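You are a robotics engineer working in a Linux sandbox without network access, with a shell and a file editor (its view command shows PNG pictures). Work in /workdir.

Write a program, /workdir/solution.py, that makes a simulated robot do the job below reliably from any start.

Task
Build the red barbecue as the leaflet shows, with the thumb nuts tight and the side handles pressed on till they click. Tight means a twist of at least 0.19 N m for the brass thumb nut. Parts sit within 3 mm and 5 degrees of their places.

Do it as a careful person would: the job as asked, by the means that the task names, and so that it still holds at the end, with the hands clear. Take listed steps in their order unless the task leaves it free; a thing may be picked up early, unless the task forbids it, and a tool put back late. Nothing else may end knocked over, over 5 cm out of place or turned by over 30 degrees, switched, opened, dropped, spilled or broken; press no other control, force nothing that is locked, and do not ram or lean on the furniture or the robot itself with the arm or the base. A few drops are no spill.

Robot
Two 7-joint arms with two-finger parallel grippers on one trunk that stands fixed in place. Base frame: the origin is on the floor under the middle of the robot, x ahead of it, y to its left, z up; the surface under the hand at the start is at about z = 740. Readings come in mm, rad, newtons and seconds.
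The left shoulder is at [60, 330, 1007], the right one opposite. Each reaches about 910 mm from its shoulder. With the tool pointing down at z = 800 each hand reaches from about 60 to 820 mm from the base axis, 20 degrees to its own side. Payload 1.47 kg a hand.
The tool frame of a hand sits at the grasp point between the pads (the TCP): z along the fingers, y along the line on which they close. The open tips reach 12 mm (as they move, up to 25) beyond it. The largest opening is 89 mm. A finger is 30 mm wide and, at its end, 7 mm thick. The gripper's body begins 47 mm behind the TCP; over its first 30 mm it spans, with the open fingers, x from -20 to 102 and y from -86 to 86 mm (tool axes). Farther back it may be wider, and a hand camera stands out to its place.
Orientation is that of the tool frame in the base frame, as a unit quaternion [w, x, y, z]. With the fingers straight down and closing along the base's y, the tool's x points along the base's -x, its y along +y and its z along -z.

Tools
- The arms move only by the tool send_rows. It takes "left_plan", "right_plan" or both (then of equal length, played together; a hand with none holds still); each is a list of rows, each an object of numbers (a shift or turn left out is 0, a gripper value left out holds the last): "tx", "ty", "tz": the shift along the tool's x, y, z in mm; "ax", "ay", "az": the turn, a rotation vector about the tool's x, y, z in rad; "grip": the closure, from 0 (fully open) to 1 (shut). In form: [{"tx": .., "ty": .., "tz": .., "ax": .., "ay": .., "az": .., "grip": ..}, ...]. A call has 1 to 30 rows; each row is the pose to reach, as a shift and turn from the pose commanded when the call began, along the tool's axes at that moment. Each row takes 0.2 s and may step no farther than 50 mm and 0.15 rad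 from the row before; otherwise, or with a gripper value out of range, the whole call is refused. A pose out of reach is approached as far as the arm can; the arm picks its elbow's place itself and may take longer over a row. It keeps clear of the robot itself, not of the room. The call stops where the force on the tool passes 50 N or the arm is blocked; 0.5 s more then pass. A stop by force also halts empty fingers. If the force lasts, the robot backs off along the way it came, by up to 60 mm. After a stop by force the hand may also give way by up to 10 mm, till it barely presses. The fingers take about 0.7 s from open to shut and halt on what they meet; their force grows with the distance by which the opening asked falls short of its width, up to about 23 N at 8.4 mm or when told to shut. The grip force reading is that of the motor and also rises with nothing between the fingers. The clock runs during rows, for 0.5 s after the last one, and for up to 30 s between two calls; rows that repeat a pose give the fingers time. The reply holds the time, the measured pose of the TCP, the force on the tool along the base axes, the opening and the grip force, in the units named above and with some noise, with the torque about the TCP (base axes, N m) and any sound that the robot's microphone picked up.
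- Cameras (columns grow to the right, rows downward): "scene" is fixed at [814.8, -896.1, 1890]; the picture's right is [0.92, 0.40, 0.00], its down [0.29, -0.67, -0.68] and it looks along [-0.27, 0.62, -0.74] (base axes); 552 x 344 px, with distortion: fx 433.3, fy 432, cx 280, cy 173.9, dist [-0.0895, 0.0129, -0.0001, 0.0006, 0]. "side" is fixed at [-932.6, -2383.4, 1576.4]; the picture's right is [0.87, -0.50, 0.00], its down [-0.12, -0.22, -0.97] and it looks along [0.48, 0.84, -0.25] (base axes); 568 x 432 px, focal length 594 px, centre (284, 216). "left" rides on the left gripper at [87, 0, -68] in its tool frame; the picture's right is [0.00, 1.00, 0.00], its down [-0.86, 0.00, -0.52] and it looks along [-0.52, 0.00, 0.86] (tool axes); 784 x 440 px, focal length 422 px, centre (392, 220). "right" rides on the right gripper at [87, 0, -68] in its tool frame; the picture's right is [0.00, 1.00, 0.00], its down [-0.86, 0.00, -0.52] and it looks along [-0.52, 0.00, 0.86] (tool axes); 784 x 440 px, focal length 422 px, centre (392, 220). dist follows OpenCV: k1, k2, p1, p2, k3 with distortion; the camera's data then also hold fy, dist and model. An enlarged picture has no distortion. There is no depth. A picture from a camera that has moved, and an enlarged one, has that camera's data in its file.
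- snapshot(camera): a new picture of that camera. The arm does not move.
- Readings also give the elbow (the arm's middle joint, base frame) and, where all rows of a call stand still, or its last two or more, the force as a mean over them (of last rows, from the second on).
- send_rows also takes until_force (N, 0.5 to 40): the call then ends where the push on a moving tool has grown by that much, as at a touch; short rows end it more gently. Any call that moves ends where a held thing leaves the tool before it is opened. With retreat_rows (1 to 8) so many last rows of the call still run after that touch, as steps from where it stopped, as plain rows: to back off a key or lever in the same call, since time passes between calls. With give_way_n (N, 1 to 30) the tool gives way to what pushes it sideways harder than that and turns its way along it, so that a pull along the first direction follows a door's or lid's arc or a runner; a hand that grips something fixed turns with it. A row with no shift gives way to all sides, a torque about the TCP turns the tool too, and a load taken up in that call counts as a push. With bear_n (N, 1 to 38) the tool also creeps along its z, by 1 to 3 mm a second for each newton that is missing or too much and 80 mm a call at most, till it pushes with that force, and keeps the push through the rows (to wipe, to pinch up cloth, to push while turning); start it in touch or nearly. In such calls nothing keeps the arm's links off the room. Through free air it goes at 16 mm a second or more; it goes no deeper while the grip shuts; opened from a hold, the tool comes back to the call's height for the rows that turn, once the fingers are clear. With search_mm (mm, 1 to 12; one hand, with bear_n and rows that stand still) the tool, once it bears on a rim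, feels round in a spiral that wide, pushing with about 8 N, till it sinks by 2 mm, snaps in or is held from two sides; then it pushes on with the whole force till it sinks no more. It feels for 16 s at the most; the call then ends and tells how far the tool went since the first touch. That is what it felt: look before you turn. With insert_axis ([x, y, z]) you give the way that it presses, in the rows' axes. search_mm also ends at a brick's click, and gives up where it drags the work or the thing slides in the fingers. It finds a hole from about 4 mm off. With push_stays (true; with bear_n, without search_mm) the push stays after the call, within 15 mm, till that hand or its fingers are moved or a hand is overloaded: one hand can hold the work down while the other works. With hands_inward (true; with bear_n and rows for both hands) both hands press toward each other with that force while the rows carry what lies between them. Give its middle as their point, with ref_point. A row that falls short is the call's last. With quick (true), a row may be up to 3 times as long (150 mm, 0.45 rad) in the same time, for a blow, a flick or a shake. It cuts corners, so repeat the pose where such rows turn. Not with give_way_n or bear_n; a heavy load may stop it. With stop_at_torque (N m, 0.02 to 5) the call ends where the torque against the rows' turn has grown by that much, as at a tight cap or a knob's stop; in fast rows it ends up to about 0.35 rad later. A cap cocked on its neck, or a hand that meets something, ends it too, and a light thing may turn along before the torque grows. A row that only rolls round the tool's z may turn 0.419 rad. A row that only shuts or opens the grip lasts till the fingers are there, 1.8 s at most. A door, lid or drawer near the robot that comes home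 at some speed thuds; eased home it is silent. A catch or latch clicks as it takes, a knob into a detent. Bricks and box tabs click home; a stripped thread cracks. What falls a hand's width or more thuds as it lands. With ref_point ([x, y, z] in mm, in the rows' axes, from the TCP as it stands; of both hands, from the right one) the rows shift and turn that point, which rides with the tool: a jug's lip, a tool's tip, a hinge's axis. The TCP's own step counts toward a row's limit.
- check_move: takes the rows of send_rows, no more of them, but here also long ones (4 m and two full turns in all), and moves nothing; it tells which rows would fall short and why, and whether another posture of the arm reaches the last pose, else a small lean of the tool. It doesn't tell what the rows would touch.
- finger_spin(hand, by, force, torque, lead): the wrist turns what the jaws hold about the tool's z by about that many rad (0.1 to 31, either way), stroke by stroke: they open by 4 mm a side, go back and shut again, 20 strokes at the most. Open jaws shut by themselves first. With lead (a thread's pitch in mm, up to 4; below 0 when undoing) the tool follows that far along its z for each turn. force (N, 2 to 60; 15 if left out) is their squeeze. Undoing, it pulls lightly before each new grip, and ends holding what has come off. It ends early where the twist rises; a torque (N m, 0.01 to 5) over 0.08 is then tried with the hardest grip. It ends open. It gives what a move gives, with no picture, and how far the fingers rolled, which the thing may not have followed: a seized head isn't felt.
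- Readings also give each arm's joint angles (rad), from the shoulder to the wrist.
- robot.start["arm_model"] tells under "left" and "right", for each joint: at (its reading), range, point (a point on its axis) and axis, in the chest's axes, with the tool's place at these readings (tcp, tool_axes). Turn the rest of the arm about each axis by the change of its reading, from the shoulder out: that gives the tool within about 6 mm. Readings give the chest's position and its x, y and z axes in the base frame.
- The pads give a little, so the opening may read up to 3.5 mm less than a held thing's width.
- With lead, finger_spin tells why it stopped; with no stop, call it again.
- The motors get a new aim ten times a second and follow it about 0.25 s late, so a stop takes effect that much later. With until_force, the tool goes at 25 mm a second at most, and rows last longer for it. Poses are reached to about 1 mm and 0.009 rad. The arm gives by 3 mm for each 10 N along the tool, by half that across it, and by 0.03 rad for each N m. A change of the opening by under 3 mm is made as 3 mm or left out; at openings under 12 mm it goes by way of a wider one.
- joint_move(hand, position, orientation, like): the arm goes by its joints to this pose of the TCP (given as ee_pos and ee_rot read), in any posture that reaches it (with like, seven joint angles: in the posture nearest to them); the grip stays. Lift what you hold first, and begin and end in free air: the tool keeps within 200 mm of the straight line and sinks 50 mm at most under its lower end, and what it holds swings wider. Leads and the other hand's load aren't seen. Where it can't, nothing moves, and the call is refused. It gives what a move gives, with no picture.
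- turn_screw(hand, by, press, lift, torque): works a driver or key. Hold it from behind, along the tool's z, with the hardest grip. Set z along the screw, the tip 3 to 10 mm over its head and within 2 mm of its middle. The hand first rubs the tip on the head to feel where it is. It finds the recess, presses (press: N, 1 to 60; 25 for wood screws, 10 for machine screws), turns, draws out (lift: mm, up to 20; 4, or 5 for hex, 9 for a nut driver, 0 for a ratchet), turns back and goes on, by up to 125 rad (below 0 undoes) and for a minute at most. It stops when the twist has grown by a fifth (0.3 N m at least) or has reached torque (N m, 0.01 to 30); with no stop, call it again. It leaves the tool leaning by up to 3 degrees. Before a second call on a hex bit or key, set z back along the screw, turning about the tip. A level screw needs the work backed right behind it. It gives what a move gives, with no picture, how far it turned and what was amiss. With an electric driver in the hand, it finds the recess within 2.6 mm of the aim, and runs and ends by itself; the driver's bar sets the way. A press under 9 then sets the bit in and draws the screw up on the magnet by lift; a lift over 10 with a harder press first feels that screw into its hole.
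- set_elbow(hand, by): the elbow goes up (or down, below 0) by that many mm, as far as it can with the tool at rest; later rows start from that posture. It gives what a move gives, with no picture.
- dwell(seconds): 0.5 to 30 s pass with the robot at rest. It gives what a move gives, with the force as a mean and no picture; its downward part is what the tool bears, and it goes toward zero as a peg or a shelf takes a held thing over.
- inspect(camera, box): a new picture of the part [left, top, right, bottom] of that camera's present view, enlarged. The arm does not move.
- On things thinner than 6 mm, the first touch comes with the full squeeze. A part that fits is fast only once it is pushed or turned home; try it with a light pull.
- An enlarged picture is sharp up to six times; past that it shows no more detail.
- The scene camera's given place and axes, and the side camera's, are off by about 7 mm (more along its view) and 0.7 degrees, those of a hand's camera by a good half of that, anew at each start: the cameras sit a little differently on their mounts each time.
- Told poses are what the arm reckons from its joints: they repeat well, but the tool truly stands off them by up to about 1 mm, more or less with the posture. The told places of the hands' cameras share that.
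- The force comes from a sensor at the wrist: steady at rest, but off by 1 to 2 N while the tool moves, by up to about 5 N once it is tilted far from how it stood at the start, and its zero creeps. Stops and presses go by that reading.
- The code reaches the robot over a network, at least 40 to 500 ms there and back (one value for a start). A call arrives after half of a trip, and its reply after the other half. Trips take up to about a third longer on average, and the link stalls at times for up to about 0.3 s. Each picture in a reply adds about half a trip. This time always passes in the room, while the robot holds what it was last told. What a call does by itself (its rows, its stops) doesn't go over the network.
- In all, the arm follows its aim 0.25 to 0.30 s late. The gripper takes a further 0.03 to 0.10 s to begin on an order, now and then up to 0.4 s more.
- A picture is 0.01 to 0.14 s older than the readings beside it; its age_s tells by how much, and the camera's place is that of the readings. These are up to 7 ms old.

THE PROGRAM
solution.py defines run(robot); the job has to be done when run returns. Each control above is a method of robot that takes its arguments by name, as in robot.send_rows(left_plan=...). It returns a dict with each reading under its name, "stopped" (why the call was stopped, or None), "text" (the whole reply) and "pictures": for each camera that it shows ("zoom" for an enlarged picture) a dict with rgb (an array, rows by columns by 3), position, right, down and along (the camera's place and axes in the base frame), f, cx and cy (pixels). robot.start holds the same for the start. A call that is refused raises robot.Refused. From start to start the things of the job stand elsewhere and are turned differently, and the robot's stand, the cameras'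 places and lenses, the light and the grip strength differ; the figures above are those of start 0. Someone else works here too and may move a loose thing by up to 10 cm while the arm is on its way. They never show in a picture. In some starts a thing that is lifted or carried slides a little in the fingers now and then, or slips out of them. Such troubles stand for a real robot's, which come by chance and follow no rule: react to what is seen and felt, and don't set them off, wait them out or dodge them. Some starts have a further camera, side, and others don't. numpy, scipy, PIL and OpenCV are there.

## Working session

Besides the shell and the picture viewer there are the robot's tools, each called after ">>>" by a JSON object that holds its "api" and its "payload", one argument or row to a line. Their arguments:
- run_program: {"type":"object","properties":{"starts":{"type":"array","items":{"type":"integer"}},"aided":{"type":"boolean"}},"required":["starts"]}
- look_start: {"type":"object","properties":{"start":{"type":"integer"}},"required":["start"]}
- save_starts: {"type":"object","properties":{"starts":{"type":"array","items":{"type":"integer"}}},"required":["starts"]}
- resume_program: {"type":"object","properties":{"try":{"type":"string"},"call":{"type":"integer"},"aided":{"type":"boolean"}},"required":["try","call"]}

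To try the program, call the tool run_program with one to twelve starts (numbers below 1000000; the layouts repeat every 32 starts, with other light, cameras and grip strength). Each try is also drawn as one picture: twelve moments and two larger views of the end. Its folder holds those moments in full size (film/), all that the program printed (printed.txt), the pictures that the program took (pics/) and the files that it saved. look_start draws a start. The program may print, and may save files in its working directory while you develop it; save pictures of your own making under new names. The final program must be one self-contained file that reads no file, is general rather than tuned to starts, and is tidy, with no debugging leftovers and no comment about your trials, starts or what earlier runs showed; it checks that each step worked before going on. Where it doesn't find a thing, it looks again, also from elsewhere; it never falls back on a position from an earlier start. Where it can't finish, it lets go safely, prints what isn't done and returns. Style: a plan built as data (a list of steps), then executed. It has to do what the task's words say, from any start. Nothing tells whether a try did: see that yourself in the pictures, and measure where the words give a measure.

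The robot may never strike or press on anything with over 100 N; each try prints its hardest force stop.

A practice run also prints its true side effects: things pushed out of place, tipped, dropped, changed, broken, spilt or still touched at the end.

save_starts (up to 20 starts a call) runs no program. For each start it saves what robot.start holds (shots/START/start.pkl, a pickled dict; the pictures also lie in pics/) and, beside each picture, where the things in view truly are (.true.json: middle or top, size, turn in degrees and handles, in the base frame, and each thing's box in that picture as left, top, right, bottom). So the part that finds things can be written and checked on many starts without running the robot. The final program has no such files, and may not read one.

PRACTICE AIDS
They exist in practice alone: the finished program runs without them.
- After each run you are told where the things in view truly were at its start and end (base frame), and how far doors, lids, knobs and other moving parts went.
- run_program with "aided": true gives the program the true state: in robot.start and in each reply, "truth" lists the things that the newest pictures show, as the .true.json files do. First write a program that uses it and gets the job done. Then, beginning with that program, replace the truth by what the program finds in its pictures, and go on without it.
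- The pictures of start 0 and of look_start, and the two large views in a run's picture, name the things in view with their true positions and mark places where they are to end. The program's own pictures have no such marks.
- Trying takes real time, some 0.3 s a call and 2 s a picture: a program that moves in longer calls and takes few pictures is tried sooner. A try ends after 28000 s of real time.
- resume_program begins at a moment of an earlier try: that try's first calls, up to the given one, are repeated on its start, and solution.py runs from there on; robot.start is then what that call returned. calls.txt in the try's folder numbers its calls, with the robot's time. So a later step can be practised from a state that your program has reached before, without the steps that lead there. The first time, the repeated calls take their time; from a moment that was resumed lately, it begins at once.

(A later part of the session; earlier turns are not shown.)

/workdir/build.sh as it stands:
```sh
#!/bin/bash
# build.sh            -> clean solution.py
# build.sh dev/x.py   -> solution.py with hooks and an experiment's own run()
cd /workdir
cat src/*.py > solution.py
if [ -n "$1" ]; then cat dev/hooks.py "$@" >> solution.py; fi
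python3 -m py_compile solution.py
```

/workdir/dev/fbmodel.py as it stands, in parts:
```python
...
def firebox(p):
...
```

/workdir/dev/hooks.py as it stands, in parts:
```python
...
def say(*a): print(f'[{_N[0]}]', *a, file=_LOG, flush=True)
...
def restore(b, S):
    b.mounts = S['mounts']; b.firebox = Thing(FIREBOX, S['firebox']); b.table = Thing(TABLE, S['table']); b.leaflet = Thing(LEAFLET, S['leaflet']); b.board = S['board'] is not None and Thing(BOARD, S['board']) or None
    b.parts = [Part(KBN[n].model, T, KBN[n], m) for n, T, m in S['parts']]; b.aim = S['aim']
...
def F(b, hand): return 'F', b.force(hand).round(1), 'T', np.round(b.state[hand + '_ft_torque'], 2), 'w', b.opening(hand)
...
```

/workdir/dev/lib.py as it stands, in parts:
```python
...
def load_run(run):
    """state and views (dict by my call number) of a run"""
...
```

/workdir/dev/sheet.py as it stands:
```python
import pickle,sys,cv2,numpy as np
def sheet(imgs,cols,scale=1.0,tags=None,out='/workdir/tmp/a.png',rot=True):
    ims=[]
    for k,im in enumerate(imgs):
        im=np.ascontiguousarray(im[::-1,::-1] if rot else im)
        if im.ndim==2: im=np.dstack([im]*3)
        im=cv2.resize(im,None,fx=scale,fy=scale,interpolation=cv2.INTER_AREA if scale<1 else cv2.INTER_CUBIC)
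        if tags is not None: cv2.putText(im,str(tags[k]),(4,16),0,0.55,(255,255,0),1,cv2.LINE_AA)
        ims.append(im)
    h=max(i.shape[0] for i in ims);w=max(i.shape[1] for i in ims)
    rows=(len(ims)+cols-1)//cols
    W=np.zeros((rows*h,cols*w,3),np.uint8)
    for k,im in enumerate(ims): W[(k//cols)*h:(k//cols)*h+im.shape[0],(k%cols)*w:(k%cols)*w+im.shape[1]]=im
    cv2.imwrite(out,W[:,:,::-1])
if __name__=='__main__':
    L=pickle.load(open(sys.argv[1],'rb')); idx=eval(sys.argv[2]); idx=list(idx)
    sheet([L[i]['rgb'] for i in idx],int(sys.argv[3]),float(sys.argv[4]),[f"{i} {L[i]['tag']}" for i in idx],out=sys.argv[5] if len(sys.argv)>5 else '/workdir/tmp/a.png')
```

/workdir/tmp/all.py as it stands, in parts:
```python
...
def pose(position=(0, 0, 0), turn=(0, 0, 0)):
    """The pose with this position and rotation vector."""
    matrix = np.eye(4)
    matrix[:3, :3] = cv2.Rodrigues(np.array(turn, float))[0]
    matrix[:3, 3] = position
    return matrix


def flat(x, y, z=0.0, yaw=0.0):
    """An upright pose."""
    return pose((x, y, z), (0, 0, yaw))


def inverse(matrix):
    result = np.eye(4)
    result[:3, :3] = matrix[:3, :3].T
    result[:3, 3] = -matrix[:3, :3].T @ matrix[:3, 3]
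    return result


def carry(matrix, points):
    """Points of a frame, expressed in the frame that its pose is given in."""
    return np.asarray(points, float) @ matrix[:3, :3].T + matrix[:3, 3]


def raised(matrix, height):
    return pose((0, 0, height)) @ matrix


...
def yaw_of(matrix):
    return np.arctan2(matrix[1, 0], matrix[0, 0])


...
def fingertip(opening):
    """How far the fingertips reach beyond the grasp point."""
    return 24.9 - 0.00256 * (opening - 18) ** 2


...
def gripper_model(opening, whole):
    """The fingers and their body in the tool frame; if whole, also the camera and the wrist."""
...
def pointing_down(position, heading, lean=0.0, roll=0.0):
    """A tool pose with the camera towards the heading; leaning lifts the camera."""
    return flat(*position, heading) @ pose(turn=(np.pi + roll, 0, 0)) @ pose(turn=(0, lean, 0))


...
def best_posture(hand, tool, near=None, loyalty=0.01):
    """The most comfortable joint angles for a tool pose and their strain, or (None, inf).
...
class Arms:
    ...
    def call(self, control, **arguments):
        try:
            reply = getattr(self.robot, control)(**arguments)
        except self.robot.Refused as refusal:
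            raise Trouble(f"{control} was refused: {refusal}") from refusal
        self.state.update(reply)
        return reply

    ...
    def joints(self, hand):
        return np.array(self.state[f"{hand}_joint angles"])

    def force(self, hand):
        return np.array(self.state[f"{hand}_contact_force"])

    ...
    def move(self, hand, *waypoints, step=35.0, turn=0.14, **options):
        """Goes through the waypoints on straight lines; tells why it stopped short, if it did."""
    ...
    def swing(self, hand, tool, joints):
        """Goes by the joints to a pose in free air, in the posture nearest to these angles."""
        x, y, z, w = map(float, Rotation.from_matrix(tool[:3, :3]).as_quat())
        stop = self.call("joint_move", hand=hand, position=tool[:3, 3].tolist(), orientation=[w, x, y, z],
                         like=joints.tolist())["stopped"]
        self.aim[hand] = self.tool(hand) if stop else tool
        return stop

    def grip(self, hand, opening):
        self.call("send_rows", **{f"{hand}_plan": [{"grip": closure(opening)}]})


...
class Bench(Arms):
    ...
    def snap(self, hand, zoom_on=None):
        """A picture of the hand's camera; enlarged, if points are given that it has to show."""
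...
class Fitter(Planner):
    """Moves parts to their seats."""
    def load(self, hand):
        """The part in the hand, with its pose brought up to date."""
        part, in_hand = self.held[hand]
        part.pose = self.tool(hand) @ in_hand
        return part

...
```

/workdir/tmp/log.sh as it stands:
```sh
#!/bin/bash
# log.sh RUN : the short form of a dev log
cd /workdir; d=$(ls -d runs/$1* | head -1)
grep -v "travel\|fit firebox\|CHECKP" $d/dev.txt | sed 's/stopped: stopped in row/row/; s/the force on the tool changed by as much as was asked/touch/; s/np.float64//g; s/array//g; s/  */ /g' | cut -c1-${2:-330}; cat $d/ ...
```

View /workdir/tmp/scenes_a.png

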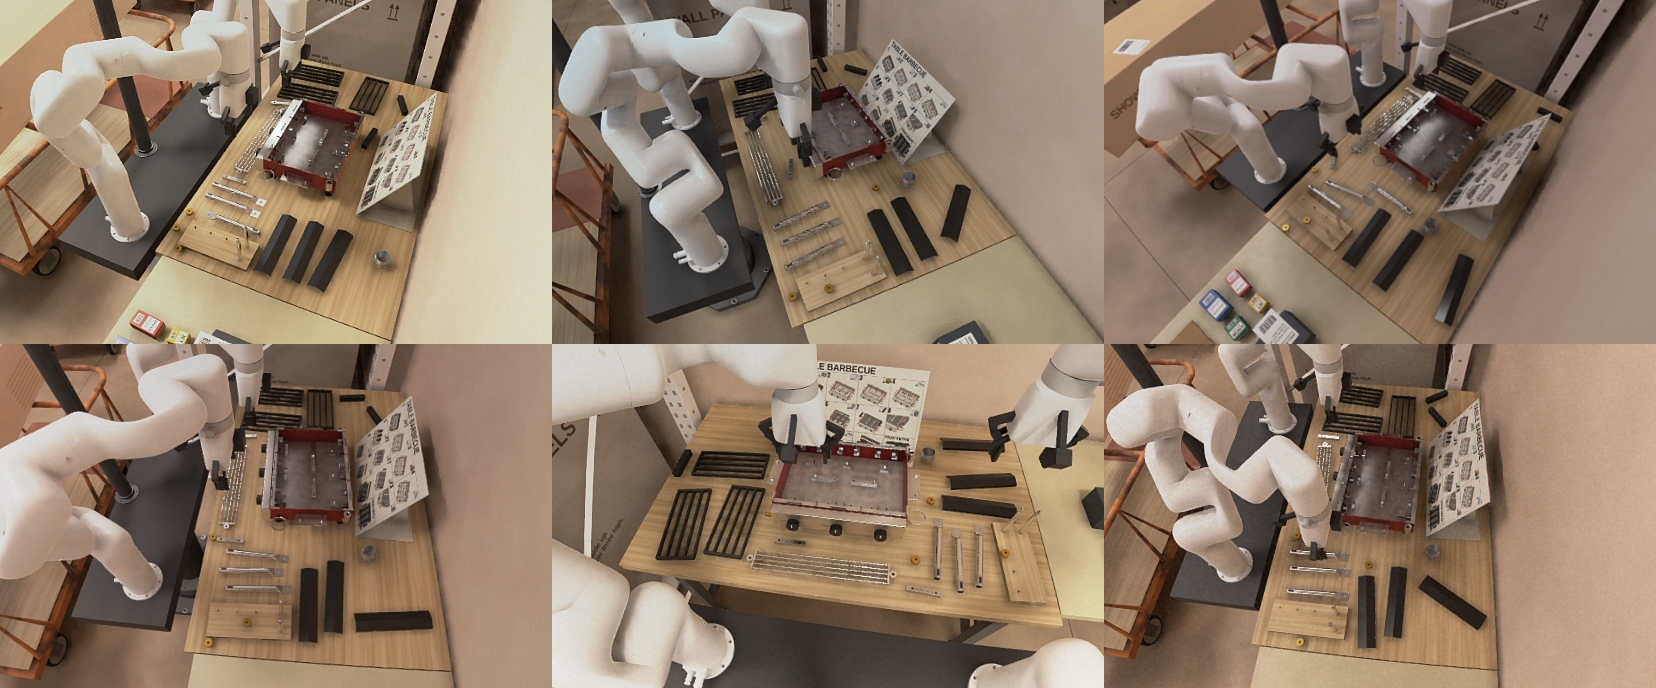

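```bash
cd /workdir && cat > dev/x_drag.py <<'E'

def run(robot):
    b = Fitter(robot)
    try:
        b.call("send_rows", left_plan=[{"grip": 1.0}], right_plan=[{"grip": 1.0}])
        def drag(hand, spot, top, heading, lean, roll, move, force):
            tool = pointing_down((0, 0, 0), heading, lean, roll)
            c = carry(tool, gripper_model(0, False).corners); low = c[c[:, 2] < c[:, 2].min() + 0.5].mean(0)
            tool = pose(np.r_[spot, top] - low) @ tool
            over = raised(tool, 140)
            b.move(hand, raised(b.aim[hand], max(0, 1000 - b.aim[hand][2, 3]) + 1))
            b.swing(hand, over, best_posture(hand, over)[0]); b.move(hand, raised(tool, 12)); b.call('dwell', seconds=0.5); f0 = b.force(hand)
            say('stop', b.move(hand, raised(tool, -10), step=2, until_force=force), 'z', (b.tool(hand)[:3, 3] - tool[:3, 3]).round(1), (b.force(hand) - f0).round(1))
            start = b.aim[hand]
            for k in (1, 2, 3):
                b.move(hand, pose(np.r_[move, 0] * k / 3) @ start, step=6); say('  drag', (b.tool(hand)[:3, 3] - tool[:3, 3]).round(1), (b.force(hand) - f0).round(1))
            b.move(hand, raised(b.aim[hand], 140)); b.snap(hand)
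        drag('left', (293, 214), 756, np.pi, 0, 0, (-45, 0), 6)
        drag('right', (704 + 8, -196), 757, 0, 0.6, 0, (-30, 0), 6)
        drag('right', (285, -16), 754, -np.pi / 2, 0, 0, (0, 25), 4)
        drag('left', (610, 660), 753, 0.5, 0.6, 0, (-40, -20), 6)
    except Exception:
        say(traceback.format_exc())
E
./build.sh dev/x_drag.py
```

```text
(no output)
```

>>> {"api": "run_program", "payload": {
  "starts": [0]
}}

```text
start 0: the program ran to its end; ended at 62 s after 41 calls; force stops 0; side effects: none; picture: runs/025_start0/film.png
truly, at the start (base frame, mm): red firebox middle [494.0, 204.0, 796.0], turned -90.0 degrees; short burner tube middle [327.0, -67.0, 749.0], turned -91.0 degrees; short heat tent middle [527.0, -207.0, 750.0], turned 0.0 degrees; narrow iron grate middle [358.0, 558.0, 746.0], turned -86.0 degrees; short burner tube middle [329.0, -120.0, 749.0], turned -92.0 degrees; short heat tent middle [618.0, -199.0, 750.0], turned 0.0 degrees; narrow iron grate middle [338.0, 717.0, 746.0], turned -86.0 degrees; short burner tube middle [361.0, -190.0, 749.0], turned 88.0 degrees; short heat tent middle [704.0, -196.0, 750.0], turned -6.0 degrees; narrow iron grate middle [610.0, 660.0, 746.0], turned -3.0 degrees; flame channel middle [278.0, 450.0, 747.0], turned 16.0 degrees; rack post middle [451.0, -258.0, 806.0], turned -91.0 degrees; flame channel middle [285.0, -16.0, 747.0], turned 0.0 degrees; rack post middle [450.0, -308.0, 806.0], turned -91.0 degrees; warming rack middle [293.0, 214.0, 748.0], turned -92.0 degrees; grease cup middle [849.0, -149.0, 761.0], turned -1.0 degrees
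truly, at the end (base frame, mm): red firebox middle [494.0, 204.0, 796.0], turned -90.0 degrees; short burner tube middle [327.0, -67.0, 749.0], turned -91.0 degrees; short heat tent middle [527.0, -207.0, 750.0], turned 0.0 degrees; narrow iron grate middle [358.0, 558.0, 746.0], turned -86.0 degrees; short burner tube middle [329.0, -120.0, 749.0], turned -92.0 degrees; short heat tent middle [617.0, -199.0, 750.0], turned -1.0 degrees; narrow iron grate middle [338.0, 717.0, 746.0], turned -86.0 degrees; short burner tube middle [361.0, -190.0, 749.0], turned 88.0 degrees; short heat tent middle [680.0, -196.0, 750.0], turned -5.0 degrees; narrow iron grate middle [610.0, 660.0, 746.0], turned -3.0 degrees; flame channel middle [278.0, 450.0, 747.0], turned 16.0 degrees; rack post middle [451.0, -258.0, 806.0], turned -91.0 degrees; flame channel middle [285.0, -15.0, 747.0], turned 0.0 degrees; rack post middle [450.0, -308.0, 806.0], turned -91.0 degrees; warming rack middle [293.0, 226.0, 748.0], turned -92.0 degrees; grease cup middle [849.0, -149.0, 761.0], turned -1.0 degrees
```

```bash
cd /workdir && tmp/log.sh 025
```

```text
[5] dwell stopped: None | 
[6] send_rows row 10 (left hand): touch | 
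[6] stop stopped in row 10 (left hand): touch; the commanded pose now lies on the row's line, as far along as the tool got z [ 0.1 -0.3 -1.6] [0.2 0. 0.1]
[7] drag [-14.9 -0.1 -1.6] [0.2 0.1 0. ]
[8] drag [-30.5 -0.2 -1.9] [0. 0.2 0.2]
[9] drag [-45.3 -0.4 -1.7] [-0.1 -0.2 0. ]
[15] dwell stopped: None | 
[16] send_rows row 11 (right hand): touch | 
[16] stop stopped in row 11 (right hand): touch; the commanded pose now lies on the row's line, as far along as the tool got z [ 0.4 0.1 -0.8] [0.4 0.5 1.3]
[17] drag [-9.9 0.5 0.2] [1. 0.2 2.4]
[18] drag [-19.3 -0.6 0.9] [1.5 0.3 3.5]
[19] drag [-29.3 -0.2 1.6] [ 2.1 -0.1 4.4]
[25] dwell stopped: None | 
[26] send_rows row 9 (right hand): touch | 
[26] stop stopped in row 9 (right hand): touch; the commanded pose now lies on the row's line, as far along as the tool got z [-0.1 0.2 -0.3] [-0.2 0.1 0.1]
[27] drag [-0.4 8.4 -0.4] [-0.3 0.2 0.3]
[28] drag [-0.1 16.7 -0.2] [-0.3 -0.4 0.4]
[29] drag [ 0.1 25.4 -0.2] [ 0.1 -0.4 -0.2]
[35] dwell stopped: None | 
[36] send_rows row 9 (left hand): touch | 
[36] stop stopped in row 9 (left hand): touch; the commanded pose now lies on the row's line, as far along as the tool got z [ 0.4 -0.2 0.4] [0.1 0. 0.5]
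[37] drag [-13.3 -6.5 -0. ] [ 0. -0.1 0.1]
[38] drag [-26.5 -13.4 0.6] [0.6 0.1 0.5]
[39] drag [-39.8 -20.2 0.7] [0.2 0.3 0.1]
```

View /workdir/runs/025_start0/film.png

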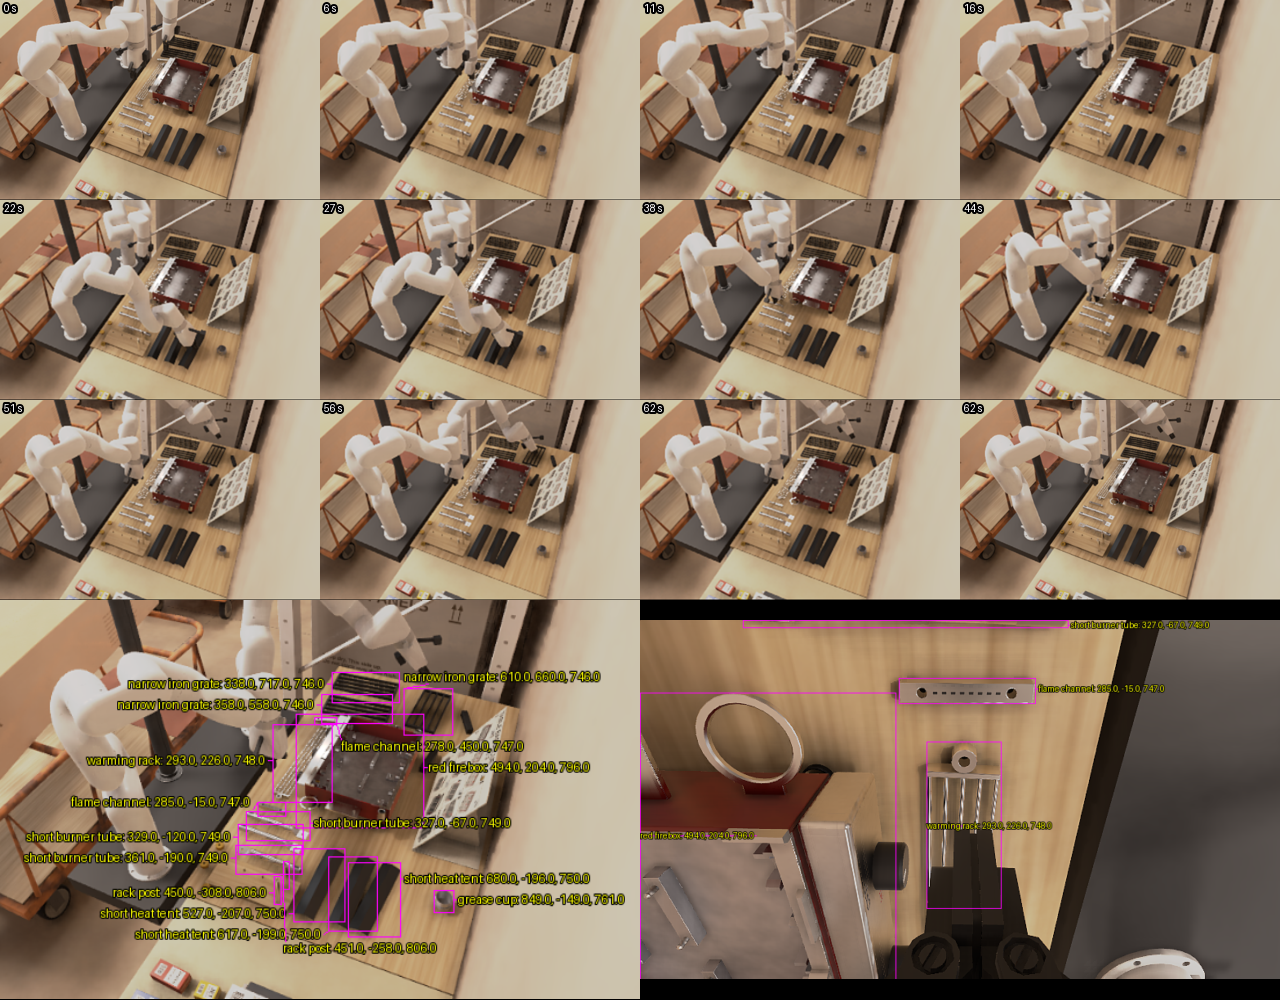

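```bash
cd /workdir && python3 - <<'E'
s=open('dev/x_drag.py').read()
s=s.replace("start = b.aim[hand]\n","start = raised(b.aim[hand], -force / 3)\n            b.move(hand, start); say('  pressed', (b.force(hand) - f0).round(1))\n")
s=s.replace("(-45, 0), 6","(-30, 0), 6").replace("(0, 25), 4","(0, -15), 4")
open('dev/x_drag.py','w').write(s)
E
./build.sh dev/x_drag.py
```

```text
(no output)
```

>>> {"api": "run_program", "payload": {
  "starts": [0]
}}

```text
start 0: the program ran to its end; ended at 64 s after 45 calls; force stops 0; side effects: none; picture: runs/026_start0/film.png
truly, at the start (base frame, mm): red firebox middle [494.0, 204.0, 796.0], turned -90.0 degrees; short burner tube middle [327.0, -67.0, 749.0], turned -91.0 degrees; short heat tent middle [527.0, -207.0, 750.0], turned 0.0 degrees; narrow iron grate middle [358.0, 558.0, 746.0], turned -86.0 degrees; short burner tube middle [329.0, -120.0, 749.0], turned -92.0 degrees; short heat tent middle [618.0, -199.0, 750.0], turned 0.0 degrees; narrow iron grate middle [338.0, 717.0, 746.0], turned -86.0 degrees; short burner tube middle [361.0, -190.0, 749.0], turned 88.0 degrees; short heat tent middle [704.0, -196.0, 750.0], turned -6.0 degrees; narrow iron grate middle [610.0, 660.0, 746.0], turned -3.0 degrees; flame channel middle [278.0, 450.0, 747.0], turned 16.0 degrees; rack post middle [451.0, -258.0, 806.0], turned -91.0 degrees; flame channel middle [285.0, -16.0, 747.0], turned 0.0 degrees; rack post middle [450.0, -308.0, 806.0], turned -91.0 degrees; warming rack middle [293.0, 214.0, 748.0], turned -92.0 degrees; grease cup middle [849.0, -149.0, 761.0], turned -1.0 degrees
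truly, at the end (base frame, mm): red firebox middle [494.0, 204.0, 796.0], turned -90.0 degrees; short burner tube middle [280.0, -85.0, 750.0], turned -88.0 degrees; short heat tent middle [527.0, -207.0, 750.0], turned 0.0 degrees; narrow iron grate middle [358.0, 558.0, 746.0], turned -86.0 degrees; short burner tube middle [329.0, -120.0, 749.0], turned -92.0 degrees; short heat tent middle [616.0, -199.0, 750.0], turned -1.0 degrees; narrow iron grate middle [338.0, 717.0, 746.0], turned -86.0 degrees; short burner tube middle [361.0, -190.0, 749.0], turned 88.0 degrees; short heat tent middle [677.0, -195.0, 750.0], turned -4.0 degrees; narrow iron grate middle [610.0, 660.0, 746.0], turned -3.0 degrees; flame channel middle [278.0, 450.0, 747.0], turned 16.0 degrees; rack post middle [451.0, -258.0, 806.0], turned -91.0 degrees; flame channel middle [285.0, -31.0, 747.0], turned 1.0 degrees; rack post middle [450.0, -308.0, 806.0], turned -91.0 degrees; warming rack middle [267.0, 213.0, 748.0], turned -92.0 degrees; grease cup middle [849.0, -149.0, 761.0], turned -1.0 degrees
```

```bash
cd /workdir && tmp/log.sh 026 | grep -v "dwell\|row"
```

```text
[7] pressed [-1.7 1.2 6.1]
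[8] drag [-8.1 -0.4 -1.8] [ 1.7 -0.1 3.7]
[9] drag [-18. -0.7 -1.6] [ 2. -0.3 3.7]
[10] drag [-27.7 -0.9 -1.7] [ 2.2 -0.2 3.6]
[18] pressed [ 0.3 -0.3 3. ]
[19] drag [-9.2 0.3 -0.2] [1.2 0.2 4. ]
[20] drag [-18.7 0.2 0.5] [1.3 0.2 4. ]
[21] drag [-28.9 0.9 0.7] [2.5 0.4 4.2]
[29] pressed [-0.2 -0.7 2.7]
[30] drag [-0.3 -4.9 -0.2] [0. 0.4 3.1]
[31] drag [ 0.3 -9.8 -0.4] [0.7 0.6 2.8]
[32] drag [ 0.3 -14.3 -0.3] [-0.5 1.3 3.3]
[40] pressed [-1.4 -0.6 3.3]
[41] drag [-13.4 -6.5 -1.7] [-0.5 -0.1 0.2]
[42] drag [-25.3 -13.4 0.3] [1.4 0.4 2.6]
[43] drag [-39.9 -19.8 -1.9] [-0.2 0.1 0.1]
```

```bash
cd /workdir; grep -h CHECKP runs/015_start65/dev.txt runs/016_start65/dev.txt runs/017_start65/dev.txt runs/023_start65/dev.txt runs/024_start65/dev.txt; sed -n 1,75p runs/024_start65/dev.txt | cut -c1-260; sed -n 112,135p runs/024_start65/calls.txt | cut -c1-200
```

```text
[45] CHECKPOINT 0 time 80.1 cpu 30 real 119
[45] CHECKPOINT 0 time 80.2 cpu 0 real 54
[65] CHECKPOINT 1 time 106.6 cpu 2 real 81
[86] CHECKPOINT 2 time 135.3 cpu 3 real 108
[108] CHECKPOINT 3 time 165.9 cpu 4 real 137
[45] CHECKPOINT 0 time 80.2 cpu 1 real 0
[65] CHECKPOINT 1 time 109.2 cpu 3 real 26
[86] CHECKPOINT 2 time 140.3 cpu 4 real 52
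[112] CHECKPOINT 3 time 172.8 cpu 6 real 75
[161] CHECKPOINT 4 time 293.2 cpu 27 real 193
[188] CHECKPOINT 5 time 396.4 cpu 29 real 265
[214] CHECKPOINT 6 time 452.3 cpu 31 real 308
[112] CHECKPOINT 3 time 171.1 cpu 0 real 85
[199] CHECKPOINT 4 time 423.8 cpu 22 real 395
[266] CHECKPOINT 5 time 638.8 cpu 25 real 680
[112] CHECKPOINT 6 time 171.1 cpu 1 real 0
[136] CHECKPOINT 7 time 212.7 cpu 2 real 41
[164] CHECKPOINT 8 time 266.9 cpu 9 real 94
[186] CHECKPOINT 9 time 304.3 cpu 11 real 132
[207] CHECKPOINT 10 time 334.8 cpu 12 real 160
[231] CHECKPOINT 11 time 376.5 cpu 13 real 200
[112] resumed 017_start65 3 172.8 171.1
[112] CHECKPOINT 6 time 171.1 cpu 1 real 0
[112] === STEP 6 left flame channel
[112] WAY left cost 0.59 lean 0.00 from [337. 201. 741.] to [614.  48. 799.] direct
[114] travel left [337. 201. 810.] err [0.91 0.  ] q [ 0.7 -0.3 -0.3  2.8 -0.1  0.6 -2.6]
[116]    fit flame channel [116] match 0.82 moved [ 1.3  0.2 -0.5  0.1  0.1 -0.7]
[120] took F [ 0.2  0.1 -0.4] T [-0.01  0.05  0.  ] w 12.8
[124] travel left [614.  48. 847.] err [0.42 0.  ] q [ 0.5  0.6 -0.   1.5  0.   1.  -1.1]
[127]    fit flame channel [125, 127] match 0.55 moved [-1.  -0.2  1.  15.9 30.   9.6]
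[127]    fit firebox [125] match 0.67 moved [-0.1 -0.9  0.2 -3.7 -0.8  0.9]
[127]    fit firebox [127] match 0.59 moved [-0.7 -0.7  0.1 -0.5 -0.4  2.4]
[127]    fit - [125, 127] match 0.69 moved [  0.4   0.3  -0.2 -16.4 -29.4 -11.1]
[129] lowered: height -0.8 off [ 0.1  0.1 -0.8 -0.7 -0.4 -0.1] F [-1.2  0.5  3.1] T [0.05 0.02 0.01] w 12.8
[136]    fit flame channel [132, 136] match 0.64 moved [ 0.1 -0.2 -0.9 27.7 13.8  3.8]
[136]    fit firebox [132] match 0.68 moved [-0.3 -0.9  0.3 -3.2 -1.2  0.8]
[136]    fit firebox [136] match 0.58 moved [-0.1 -0.2 -0.1 -1.2  1.3  0.3]
[136]    fit - [132, 136] match 0.74 moved [ -0.    0.    0.1 -21.2 -54.2  -3.6]
[136] RESULT left flame channel [ 0.2  0.4 -0.7 40.6  4.4  0.8]
[136] CHECKPOINT 7 time 212.7 cpu 2 real 41
[136] === STEP 7 right flame channel
[136] WAY left cost 2.25 lean 0.90 from [ 391. -103.  741.] to [620. -70. 799.] direct
[142] travel left [ 383. -126.  800.] err [0.76 0.  ] q [ 1.5  1.2 -0.7  0.9 -0.   1.7  2.2]
[144]    fit flame channel [144] match 0.88 moved [ 1.5 -0.7  0.1 -0.3  0.1  5.8]
[148] took F [ 0.5  0.1 -0.4] T [-0.01  0.05  0.06] w 13.3
[154] travel left [619. -47. 850.] err [0.2 0. ] q [-0.4  1.   1.1  1.8  0.   0.4 -1.4]
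[157]    fit flame channel [155, 157] match 0.44 moved [ -1.6  -0.9   0.  -57.2  24.7 -18.4]
[157]    fit firebox [155] match 0.72 moved [-0.3  0.2  0.6 -0.9  0.8 -0.7]
[157]    fit firebox [157] match 0.59 moved [-0.   0.2  0.  -0.8 -2.   0.7]
[157]    fit - [155, 157] match 0.77 moved [ 0.6  0.6 -1.3 46.4 10.6 16.9]
[159] lowered: height -1.2 off [ 0.7  0.1 -1.2 -2.7 -5.2 -2.9] F [-0.8  0.1  2.4] T [-0.17  0.03  0.  ] w 13.3
[164]    fit flame channel [162, 164] match 0.40 moved [ -1.5  -2.    0.3   6.7 287.4  12. ]
[164]    fit firebox [162] match 0.72 moved [-0.4 -0.   0.6 -1.5  1.1 -0.6]
[164]    fit firebox [164] match 0.59 moved [-0.9 -0.5 -0.3  0.5  0.4  2.2]
[164]    fit - [162, 164] match 0.76 moved [   1.9    1.5   -0.8   -7.1 -282.7  -14.2]
[164] RESULT right flame channel [ 0.5  0.3 -0.5 -4.7  0.2 -2.2]
[164] CHECKPOINT 8 time 266.9 cpu 9 real 94
[164] === STEP 8 left heat tent
[164] WAY right cost 0.31 lean 0.00 from [ 680. -477.  741.] to [599. 106. 821.] direct
[165] travel right [ 680. -477.  812.] err [0.48 0.  ] q [-0.1  0.8 -0.2  1.4  0.2  1.   1.3]
[167]    fit heat tent [167] match 0.88 moved [ 0.7  0.3  0.2 -0.1 -1.1 -2. ]
[171] took F [ 0.3  0.3 -0.9] T [-0.04  0.03 -0.02] w 53.9
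[176] travel right [599. 106. 864.] err [0.35 0.  ] q [ 0.7  0.9  0.   0.9 -0.   1.3  0.6]
[179]    fit heat tent [177, 179] match 0.69 moved [ 1.5  1.2  0.1 -9.2 -1.2 -0.1]
[179]    fit firebox [177] match 0.68 moved [-0.1 -0.4 -0.4 -4.  -1.4 -0.3]
[179]    fit firebox [179] match 0.64 moved [ 0.9  0.  -0.2 -0.1 -0.5 -1.4]
[179]    fit - [177, 179] match 0.77 moved [-0.4 -0.4 -0.1 10.4  4.2 -2. ]
[181] send_rows stopped: stopped in row 16 (right hand): the force on the tool changed by as much as was asked | 
[181] lowered: height 0.3 off [ 0.4  0.1  0.3 -2.7 -0.9 -1.1] F [-0.2 -0.4  0.9] T [-0.03 -0.17 -0.04] w 53.9
[186]    fit heat tent [184, 186] match 0.66 moved [  0.5   0.8   0.9 -20.9   1.5  -2.4]
[186]    fit firebox [184] match 0.66 moved [-0.2 -0.1 -0.4 -3.3 -0.9  0. ]
[186]    fit firebox [186] match 0.64 moved [ 1.1 -0.5 -0.1 -1.9 -0.8 -1.7]
[186]    fit - [184, 186] match 0.76 moved [-0.  -0.5 -0.5 16.5  0.   1.2]
[186] RESULT left heat tent [ 0.5  0.2  0.3 -4.3  1.8 -1.2]
[186] CHECKPOINT 9 time 304.3 cpu 11 real 132
[186] === STEP 9 middle heat tent
[186] WAY right cost 0.02 lean -0.00 from [ 587. -491.  741.] to [605. -12. 821.] direct
[188] travel right [ 587. -491.  813.] err [1.03 0.01] q [-0.2  0.5 -0.1  1.9  0.1  0.8  1.3]
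[190]    fit heat tent [190] match 0.86 moved [ 1.1 -0.4  0.2 -0.1 -1.1 -1.7]
[194] took F [ 0.1  0.6 -0.7] T [-0.1   0.   -0.02] w 53.9
[197] travel right [605. -12. 864.] err [0.43 0.  ] q [ 0.5  0.6  0.1  1.4 -0.1  1.1  0.5]
[200]    fit heat tent [198, 200] match 0.57 moved [ -0.1   1.3   0.5 -15.6  -0.1   0.2]
[200]    fit firebox [198] match 0.56 moved [-0.  -0.2 -0.8 -1.3 -2.   0.6]
[200]    fit firebox [200] match 0.62 moved [ 0.5 -0.3  0.3 -1.2  0.7 -1.8]
[200]    fit - [198, 200] match 0.71 moved [-0.1 -0.6 -0.4 16.1  0.1  1.9]
[202] send_rows stopped: stopped in row 16 (right hand): the force on the tool changed by as much as was asked | 
[202] lowered: height 0.4 off [ 0.2 -0.1  0.4 -1.6 -1.9 -0.8] F [-0.1  0.2  0.2] T [-0.06 -0.06 -0.02] w 53.9
[207]    fit heat tent [205, 207] match 0.56 moved [ -0.5   0.1   0.3 -24.5  -1.6  -1.2]
[207]    fit firebox [205] match 0.62 moved [-0.   0.  -0.5 -2.  -1.4  1.7]
[207]    fit firebox [207] match 0.64 moved [ 0.8 -0.5  0.1 -0.6  0.2 -1.4]
[207]    fit - [205, 207] match 0.69 moved [ 0.8 -0.4  0.  19.6  1.7  1.6]
[207] RESULT middle heat tent [ 0.2 -0.3  0.3 -4.9  0.3  0.4]
[207] CHECKPOINT 10 time 334.8 cpu 12 real 160
[207] === STEP 10 right heat tent
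[207] WAY right cost 1.43 lean 0.79 from [ 843. -481.  741.] to [ 611. -130.  821.] direct
[210] travel right [ 829. -494.  807.] err [0.68 0.  ] q [-0.7  1.3  0.7  0.9  0.1  0.8 -1.3]
112 171.1 s inspect
113 177.4 s joint_move
114 178.7 s send_rows
115 179.7 s send_rows
116 179.8 s snapshot
117 180.9 s send_rows
118 183.0 s send_rows
119 184.0 s send_rows
120 185.4 s send_rows
121 187.9 s joint_move
122 189.4 s send_rows
123 191.9 s joint_move
124 193.1 s send_rows
125 193.2 s snapshot
126 196.9 s joint_move
127 197.0 s inspect
128 198.2 s send_rows
129 202.3 s send_rows
130 203.3 s send_rows
131 205.2 s send_rows
132 205.3 s snapshot
133 206.8 s send_rows
134 210.7 s joint_move
135 212.7 s send_rows
```

```bash
cd /workdir && python3 - <<'E'
import json,glob,collections
c=collections.Counter()
for s in range(32):
    for f in glob.glob(f'shots/{s}/pics/*.true.json'):
        for t in json.load(open(f))['things']:
            c[t['name']]+=1
            if 'handle' in t['name'] or 'nut' in t['name']: print(s,f[-20:],t['name'],t['centre'],t['yaw'],t['tilt'])
print(c)
E
python3 - <<'E'
import sys; sys.path.insert(0,'/workdir/dev')
from lib import *
for r in ['014_start96','014_start97','014_start98','014_start101','014_start102','014_start103']:
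    S,W=load_run(r); F=S['firebox']; I=inverse(F)
    print(r,F[:2,3].round(),'table',(I@S['table'])[:2,3].round(),'leaflet',(I@S['leaflet'])[:2,3].round(),[( (I@T)[:2,3].round(),round(yaw_of(I@T),2)) for n,T,m in S['parts'] if 'handle' in n])
E
```

```text
Counter({'short burner tube': 384, 'short heat tent': 384, 'narrow iron grate': 384, 'flame channel': 256, 'rack post': 256, 'red firebox': 128, 'warming rack': 128, 'grease cup': 128})
014_start96 [508. 212.] table [47. 10.] leaflet [213.  -3.] [(array([168., 168.]), np.float64(1.41)), (array([246., 428.]), np.float64(1.97))]
014_start97 [605. -13.] table [  1. -16.] leaflet [170. -21.] [(array([155., 498.]), np.float64(1.44)), (array([284., 385.]), np.float64(2.24))]
014_start98 [517. 141.] table [ 42. -18.] leaflet [164. -12.] [(array([303., 493.]), np.float64(0.07)), (array([294., 310.]), np.float64(2.43))]
014_start101 [531.  20.] table [11.  5.] leaflet [164.  36.] [(array([184., 411.]), np.float64(2.23)), (array([174., 540.]), np.float64(0.68))]
014_start102 [569.  83.] table [-24. -10.] leaflet [152.  32.] [(array([192., 349.]), np.float64(0.78)), (array([227., 480.]), np.float64(0.96))]
014_start103 [568.  93.] table [ -9. -20.] leaflet [158. -21.] [(array([265., 388.]), np.float64(0.7)), (array([120., 464.]), np.float64(1.78))]
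```

```bash
cd /workdir && cat dev/x_nut2.py | head -30; sed -n 140,160p runs/017_start65/calls.txt; grep -n "^\[1[45][0-9]\]" runs/017_start65/dev.txt | cut -c1-250 | tail -22
```

```text
def run(robot):
    b = Fitter(robot); S = pickle.load(open('/workdir/runs/017_start65/ck.pkl', 'rb'))[3]; aim = dict(b.aim); restore(b, S); b.aim = aim
    h = 'left'; Fb = b.firebox.pose; _QUIET[0] = False
    axis = flat(*b.aim[h][:2, 3], 0, yaw_of(Fb))
    nut = [p for p in b.parts if p.kind is NUT][0]; nut.pose = raised(axis, 740 + 66)
    def at(a, tip=69.5, d=9.0): return axis @ flat(0, 0, 0, a) @ pointing_down((-d, 0, 740 + tip + fingertip(24)), 0)
    def wrench():
        f = b.force(h); t = np.array(b.state[h + '_ft_torque']) + np.cross(b.tool(h)[:3, 3] - axis[:3, 3] - (0, 0, 810), f) / 1000
        return (Fb[:3, :3].T @ f).round(1), t[2].round(3)
    b.grip(h, 29); b.move(h, at(0), step=4)
    for sign in (1, -1):
        out = []
        for k in range(3, 9):
            b.send(h, [at(sign * 0.1 * k - sign * 0.2), at(sign * 0.1 * k - sign * 0.1)] + [at(sign * 0.1 * k)] * 2); out.append('%.1f' % np.linalg.norm(wrench()[0]))
            if np.linalg.norm(wrench()[0]) > 2.5: out.append(str(wrench())); break
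        say('sign', sign, 'k', k, *out); b.move(h, at(0))
    A = 0.42; total = 0; b.move(h, at(A))
    def rows(poses, grips):
        r = rows_for(b.aim[h], poses)
        for row, g in zip(r, grips): row['grip'] = g
        return r
    op = 1 - 29 / 88.7
    for n in range(70):
        t0 = b.state['time']
        poses = [at(A)] + [at(a) for a in np.linspace(A, -A, 7)[1:]] + [at(-A)]
        r = b.call('send_rows', left_plan=rows(poses, [1.0] * 8), stop_at_torque=0.12); b.aim[h] = b.tool(h) if r['stopped'] else poses[-1]
        turned = A - wrap(yaw_of(inverse(axis) @ b.tool(h))); total += turned
        say('stroke', n, 'turned %.2f total %.1f' % (turned, total), *wrench(), 'w', b.opening(h), 'dt %.1f' % (b.state['time'] - t0))
        if r['stopped']: break
140 241.3 s send_rows
141 242.3 s send_rows
142 242.4 s snapshot
143 243.5 s send_rows
144 245.6 s send_rows
145 246.6 s send_rows
146 248.1 s send_rows
147 249.8 s send_rows
148 253.5 s joint_move
149 254.7 s send_rows
150 254.8 s snapshot
151 258.7 s joint_move
152 258.8 s inspect
153 260.0 s send_rows
154 262.0 s send_rows
155 286.0 s finger_spin
156 287.5 s send_rows
157 289.3 s send_rows
158 289.4 s snapshot
159 292.1 s joint_move
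160 293.2 s send_rows
78:[140] travel left [365.   0. 811.] err [0.56 0.  ] q [ 0.5  0.2  0.4  2.3 -0.1  0.7 -2.1]
79:[142]    fit thumb nut [142] match 0.82 moved [ 1.7  0.1 -0.4 -0.3 -0.9 -1.9]
80:[146] took F [ 0.2 -0.2 -0.8] T [0.03 0.05 0.01] w 24.4
81:[149] travel left [682. 110. 847.] err [0.74 0.01] q [ 0.3  0.8 -0.   1.3  0.   1.1  0.4]
82:[152]    fit thumb nut [150, 152] match 0.67 moved [-1.6 -0.4 -1.1  9.7 64.1 -3.7]
83:[152]    fit firebox [150] match 0.58 moved [ 0.2 -1.  -0.2  1.5 -0.3 -0.4]
84:[152]    fit firebox [152] match 0.63 moved [-0.2 -0.7  0.2 -0.5 -1.6  2.4]
85:[152]    fit - [150, 152] match 0.80 moved [ -0.4   0.4   1.1   2.3 -13.2  -0.3]
86:[154] send_rows stopped: stopped in row 7 (left hand): the force on the tool changed by as much as was asked | 
87:[154] lowered: height 8.0 off [-0.2  0.   8.   3.1  0.7  3.1] F [-0.4  0.1 -0.5] T [-0.02  0.    0.01] w 24.4
88:[155] finger_spin stopped: the grip shut on nothing | fingers rolled: 3.491 / strokes: 2 / stopped: the grip shut on nothing
```

```bash
cd /workdir && cat > dev/x_nut6.py <<'E'

def run(robot):
  try:
    b = Fitter(robot); S = pickle.load(open('/workdir/runs/017_start65/ck.pkl', 'rb'))[3]; aim = dict(b.aim); restore(b, S); b.aim = aim
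    h = 'left'; Fb = b.firebox.pose
    xy = b.aim[h][:2, 3].copy(); y0 = yaw_of(b.aim[h]); q7 = b.joints(h)[6]
    say('q', b.joints(h).round(2), 'yaw', y0)
    b.grip(h, 30); b.move(h, raised(b.aim[h], 20)); b.grip(h, 0)
    def at(a, tip): return pointing_down((*xy, 740 + tip + fingertip(0)), y0 + a)
    def tipz(): return b.tool(h)[2, 3] - 740 - fingertip(0)
    top = 82.0
    b.move(h, at(0.3, 88)); say('q7 after +0.3', b.joints(h)[6])
    sign = np.sign(b.joints(h)[6] - q7)
    mid = -q7 * sign
    b.move(h, at(mid + 1.2, 86)); b.move(h, at(mid + 2.5, 86)); say('q', b.joints(h).round(2))
    def roll(by, **opt):
        # rows are rotation vectors from the pose at the call's start
        n = int(abs(by) / 0.41) + 1
        rows = [dict(az=-by * (k + 1) / n) for k in range(n)]
        t0 = b.state['time']; r = b.call('send_rows', left_plan=rows, **opt); b.aim[h] = b.tool(h) if opt else b.aim[h] @ flat(0, 0, 0, -by)
        say('   roll', by, r['stopped'], 'dt %.1f' % (b.state['time'] - t0), 'tip %.2f' % tipz(), 'xy', (b.tool(h)[:2, 3] - xy).round(1), 'q7 %.2f' % b.joints(h)[6], *F(b, h))
    for n in range(9):
        b.move(h, at(mid + 2.5, top - 3), step=1.0, until_force=2.0); top = tipz(); say('stroke', n, 'touch at %.2f' % top, *F(b, h))
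        roll(-5.0, bear_n=5.0 if n < 4 else 9.0)
        b.move(h, at(mid - 2.5, top + 3)); roll(5.0)
    b.move(h, at(mid + 2.5, top + 60)); b.grip(h, 60); b.snap(h)
  except Exception:
    say(traceback.format_exc())
E
./build.sh dev/x_nut6.py
```

```text
(no output)
```

>>> {"api": "resume_program", "payload": {
  "try": "017_start65",
  "call": 154
}}

```text
start 65: the program ran to its end; ended at 358 s after 45 calls; force stops 0; side effects: none; picture: runs/027_start65/film.png
truly, at the start (base frame, mm): red firebox middle [591.0, -23.0, 796.0], turned -87.0 degrees; short burner tube middle [368.0, -307.0, 749.0], turned -81.0 degrees; short heat tent middle [588.0, -492.0, 750.0], turned -3.0 degrees; narrow iron grate middle [386.0, 309.0, 746.0], turned -94.0 degrees; short burner tube middle [379.0, -375.0, 749.0], turned -85.0 degrees; short heat tent middle [681.0, -478.0, 750.0], turned -3.0 degrees; narrow iron grate middle [424.0, 467.0, 746.0], turned -90.0 degrees; short burner tube middle [365.0, -451.0, 749.0], turned -82.0 degrees; short heat tent middle [844.0, -482.0, 750.0], turned -47.0 degrees; narrow iron grate middle [635.0, 363.0, 746.0], turned -4.0 degrees; flame channel middle [339.0, 200.0, 747.0], turned 2.0 degrees; rack post middle [494.0, -523.0, 806.0], turned -88.0 degrees; flame channel middle [393.0, -104.0, 747.0], turned -110.0 degrees; rack post middle [496.0, -573.0, 806.0], turned -88.0 degrees; warming rack middle [302.0, -40.0, 748.0], turned -90.0 degrees; grease cup middle [754.0, -315.0, 761.0], turned 99.0 degrees
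truly, at the end (base frame, mm): red firebox middle [591.0, -23.0, 796.0], turned -87.0 degrees; short burner tube middle [597.0, 105.0, 805.0], turned -87.0 degrees; short heat tent middle [588.0, -492.0, 750.0], turned -3.0 degrees; narrow iron grate middle [386.0, 309.0, 746.0], turned -94.0 degrees; short burner tube middle [603.0, -13.0, 805.0], turned -87.0 degrees; short heat tent middle [681.0, -478.0, 750.0], turned -3.0 degrees; narrow iron grate middle [424.0, 467.0, 746.0], turned -90.0 degrees; short burner tube middle [608.0, -130.0, 805.0], turned -87.0 degrees; short heat tent middle [844.0, -482.0, 750.0], turned -47.0 degrees; narrow iron grate middle [635.0, 363.0, 746.0], turned -4.0 degrees; flame channel middle [339.0, 200.0, 747.0], turned 2.0 degrees; rack post middle [494.0, -523.0, 806.0], turned -88.0 degrees; flame channel middle [393.0, -104.0, 747.0], turned -110.0 degrees; rack post middle [496.0, -573.0, 806.0], turned -88.0 degrees; warming rack middle [302.0, -40.0, 748.0], turned -90.0 degrees; grease cup middle [754.0, -315.0, 761.0], turned 99.0 degrees
```

```bash
cd /workdir && tmp/log.sh 027 | grep -v "dwell\|send_rows"
```

```text
[0] q [ 0.34 0.75 -0. 1.36 0. 0.98 0.39] yaw 0.054405521871266994
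[4] q7 after +0.3 0.67
[6] q [ 0.58 0.81 -0.38 1.25 0.3 1.13 2.35]
[7] stroke 0 touch at 78.83 F [ 0. 0. -0.3] T [0. 0.01 0.01] w 0.0
[8] roll -5.0 None dt 3.5 tip 77.93 xy [ 0.6 -2.3] q7 -2.29 F [-2.3 -1.1 4.8] T [-0.01 0.08 0.02] w 0.0
[10] roll 5.0 None dt 3.5 tip 78.63 xy [-0.2 1.7] q7 2.35 F [ 0. 0.2 -0.4] T [-0.03 0.01 0. ] w 0.0
[11] stroke 1 touch at 78.33 F [-0.1 -0.1 0.4] T [0. 0.02 0. ] w 0.0
[12] roll -5.0 None dt 3.5 tip 77.33 xy [0.7 0. ] q7 -2.29 F [-0.2 -1.7 5.1] T [-0.06 0.06 0.01] w 0.0
[14] roll 5.0 None dt 3.2 tip 77.83 xy [-0.8 1.8] q7 2.37 F [ 0. -1.2 1.6] T [-0.03 0.01 -0.02] w 0.0
[15] stroke 2 touch at 77.83 F [ 0.1 -0.6 0.3] T [-0.01 -0.02 -0.01] w 0.0
[16] roll -5.0 None dt 3.5 tip 76.73 xy [0.6 0.8] q7 -2.27 F [ 1.2 -1.2 4. ] T [-0.02 -0.08 0.02] w 0.0
[18] roll 5.0 None dt 3.4 tip 77.03 xy [-1.3 0.7] q7 2.36 F [-2.1 0. 2.7] T [-0.05 0.01 -0.01] w 0.0
[19] stroke 3 touch at 77.03 F [ 0.4 -0.2 0.3] T [-0.02 0. 0. ] w 0.0
[20] roll -5.0 None dt 3.5 tip 76.23 xy [0.3 0.9] q7 -2.28 F [ 1.7 -0.5 4.8] T [-0.04 -0.01 0.03] w 0.0
[22] roll 5.0 None dt 3.2 tip 76.63 xy [-0.7 1.1] q7 2.36 F [-0.1 -0.1 -0.4] T [0.01 0. 0.01] w 0.0
[23] stroke 4 touch at 76.43 F [-0.2 0.3 0.5] T [-0.02 -0.04 0.01] w 0.0
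[24] roll -5.0 None dt 3.5 tip 75.43 xy [-1.2 -1. ] q7 -2.27 F [-3.1 0.1 8.4] T [0.06 0.01 0.01] w 0.0
[26] roll 5.0 None dt 3.2 tip 76.33 xy [0. 1.6] q7 2.35 F [-2.3 0.7 6.4] T [0. 0.07 0. ] w 0.0
[27] stroke 5 touch at 76.33 F [ 0. -0.3 0.1] T [ 0.01 -0.02 0.01] w 0.0
[28] roll -5.0 None dt 3.5 tip 75.33 xy [ 0. -1.1] q7 -2.28 F [-4.4 -0.7 9.2] T [0.05 0.1 0.01] w 0.0
[30] roll 5.0 None dt 3.3 tip 76.33 xy [-0.6 1. ] q7 2.35 F [-4.4 -0.7 7.5] T [-0.09 0.02 -0.02] w 0.0
[31] stroke 6 touch at 76.43 F [-0.3 -0.6 0.8] T [-0.06 0.03 0. ] w 0.0
[32] roll -5.0 None dt 3.5 tip 75.33 xy [-1.1 -1.6] q7 -2.28 F [-4. -2.7 8.5] T [ 0. 0.02 -0.02] w 0.0
[34] roll 5.0 None dt 3.2 tip 76.03 xy [1.4 5.4] q7 2.35 F [-3.1 1.7 7.5] T [ 0.05 0. -0.03] w 0.0
[35] stroke 7 touch at 76.13 F [-0.9 0.5 1.2] T [-0.01 0. 0.01] w 0.0
[36] roll -5.0 None dt 3.5 tip 75.23 xy [-0.6 -1.7] q7 -2.28 F [-5.5 -3. 9.9] T [-0.06 0.19 0.01] w 0.0
[38] roll 5.0 None dt 3.3 tip 76.03 xy [0.9 5.5] q7 2.35 F [-5.2 0.1 8. ] T [-0.04 0.14 -0.03] w 0.0
[39] stroke 8 touch at 76.13 F [ 0.4 -1. 1.5] T [-0.02 0.01 0.02] w 0.0
[40] roll -5.0 None dt 3.5 tip 75.03 xy [ 1.3 -4. ] q7 -2.27 F [ 1. -9.8 8.7] T [-0.23 0.04 0.04] w 0.0
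[42] roll 5.0 None dt 3.3 tip 76.23 xy [-6.5 4. ] q7 2.35 F [-19.6 -2.3 14. ] T [-0.2 0.33 -0.12] w 0.0
```

```bash
cd /workdir && sed -n 1,14p runs/027_start65/dev.txt | cut -c1-600
```

```text
[0] q [ 0.34  0.75 -0.    1.36  0.    0.98  0.39] yaw 0.054405521871266994
[4] q7 after +0.3 0.67
[6] q [ 0.58  0.81 -0.38  1.25  0.3   1.13  2.35]
[7] stroke 0 touch at 78.83 F [ 0.   0.  -0.3] T [0.   0.01 0.01] w 0.0
[8] send_rows stopped: None |  ('left', array([-2.3, -1.1,  4.8]), np.float64(842.0))
[8]    roll -5.0 None dt 3.5 tip 77.93 xy [ 0.6 -2.3] q7 -2.29 F [-2.3 -1.1  4.8] T [-0.01  0.08  0.02] w 0.0
[10]    roll 5.0 None dt 3.5 tip 78.63 xy [-0.2  1.7] q7 2.35 F [ 0.   0.2 -0.4] T [-0.03  0.01  0.  ] w 0.0
[11] send_rows stopped: stopped in row 3 (left hand): the force on the tool changed by as much as was asked | 
[11] stroke 1 touch at 78.33 F [-0.1 -0.1  0.4] T [0.   0.02 0.  ] w 0.0
[12] send_rows stopped: None |  ('left', array([-0.2, -1.7,  5.1]), np.float64(841.4))
[12]    roll -5.0 None dt 3.5 tip 77.33 xy [0.7 0. ] q7 -2.29 F [-0.2 -1.7  5.1] T [-0.06  0.06  0.01] w 0.0
[14]    roll 5.0 None dt 3.2 tip 77.83 xy [-0.8  1.8] q7 2.37 F [ 0.  -1.2  1.6] T [-0.03  0.01 -0.02] w 0.0
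[15] send_rows stopped: stopped in row 3 (left hand): the force on the tool changed by as much as was asked | 
[15] stroke 2 touch at 77.83 F [ 0.1 -0.6  0.3] T [-0.01 -0.02 -0.01] w 0.0
```

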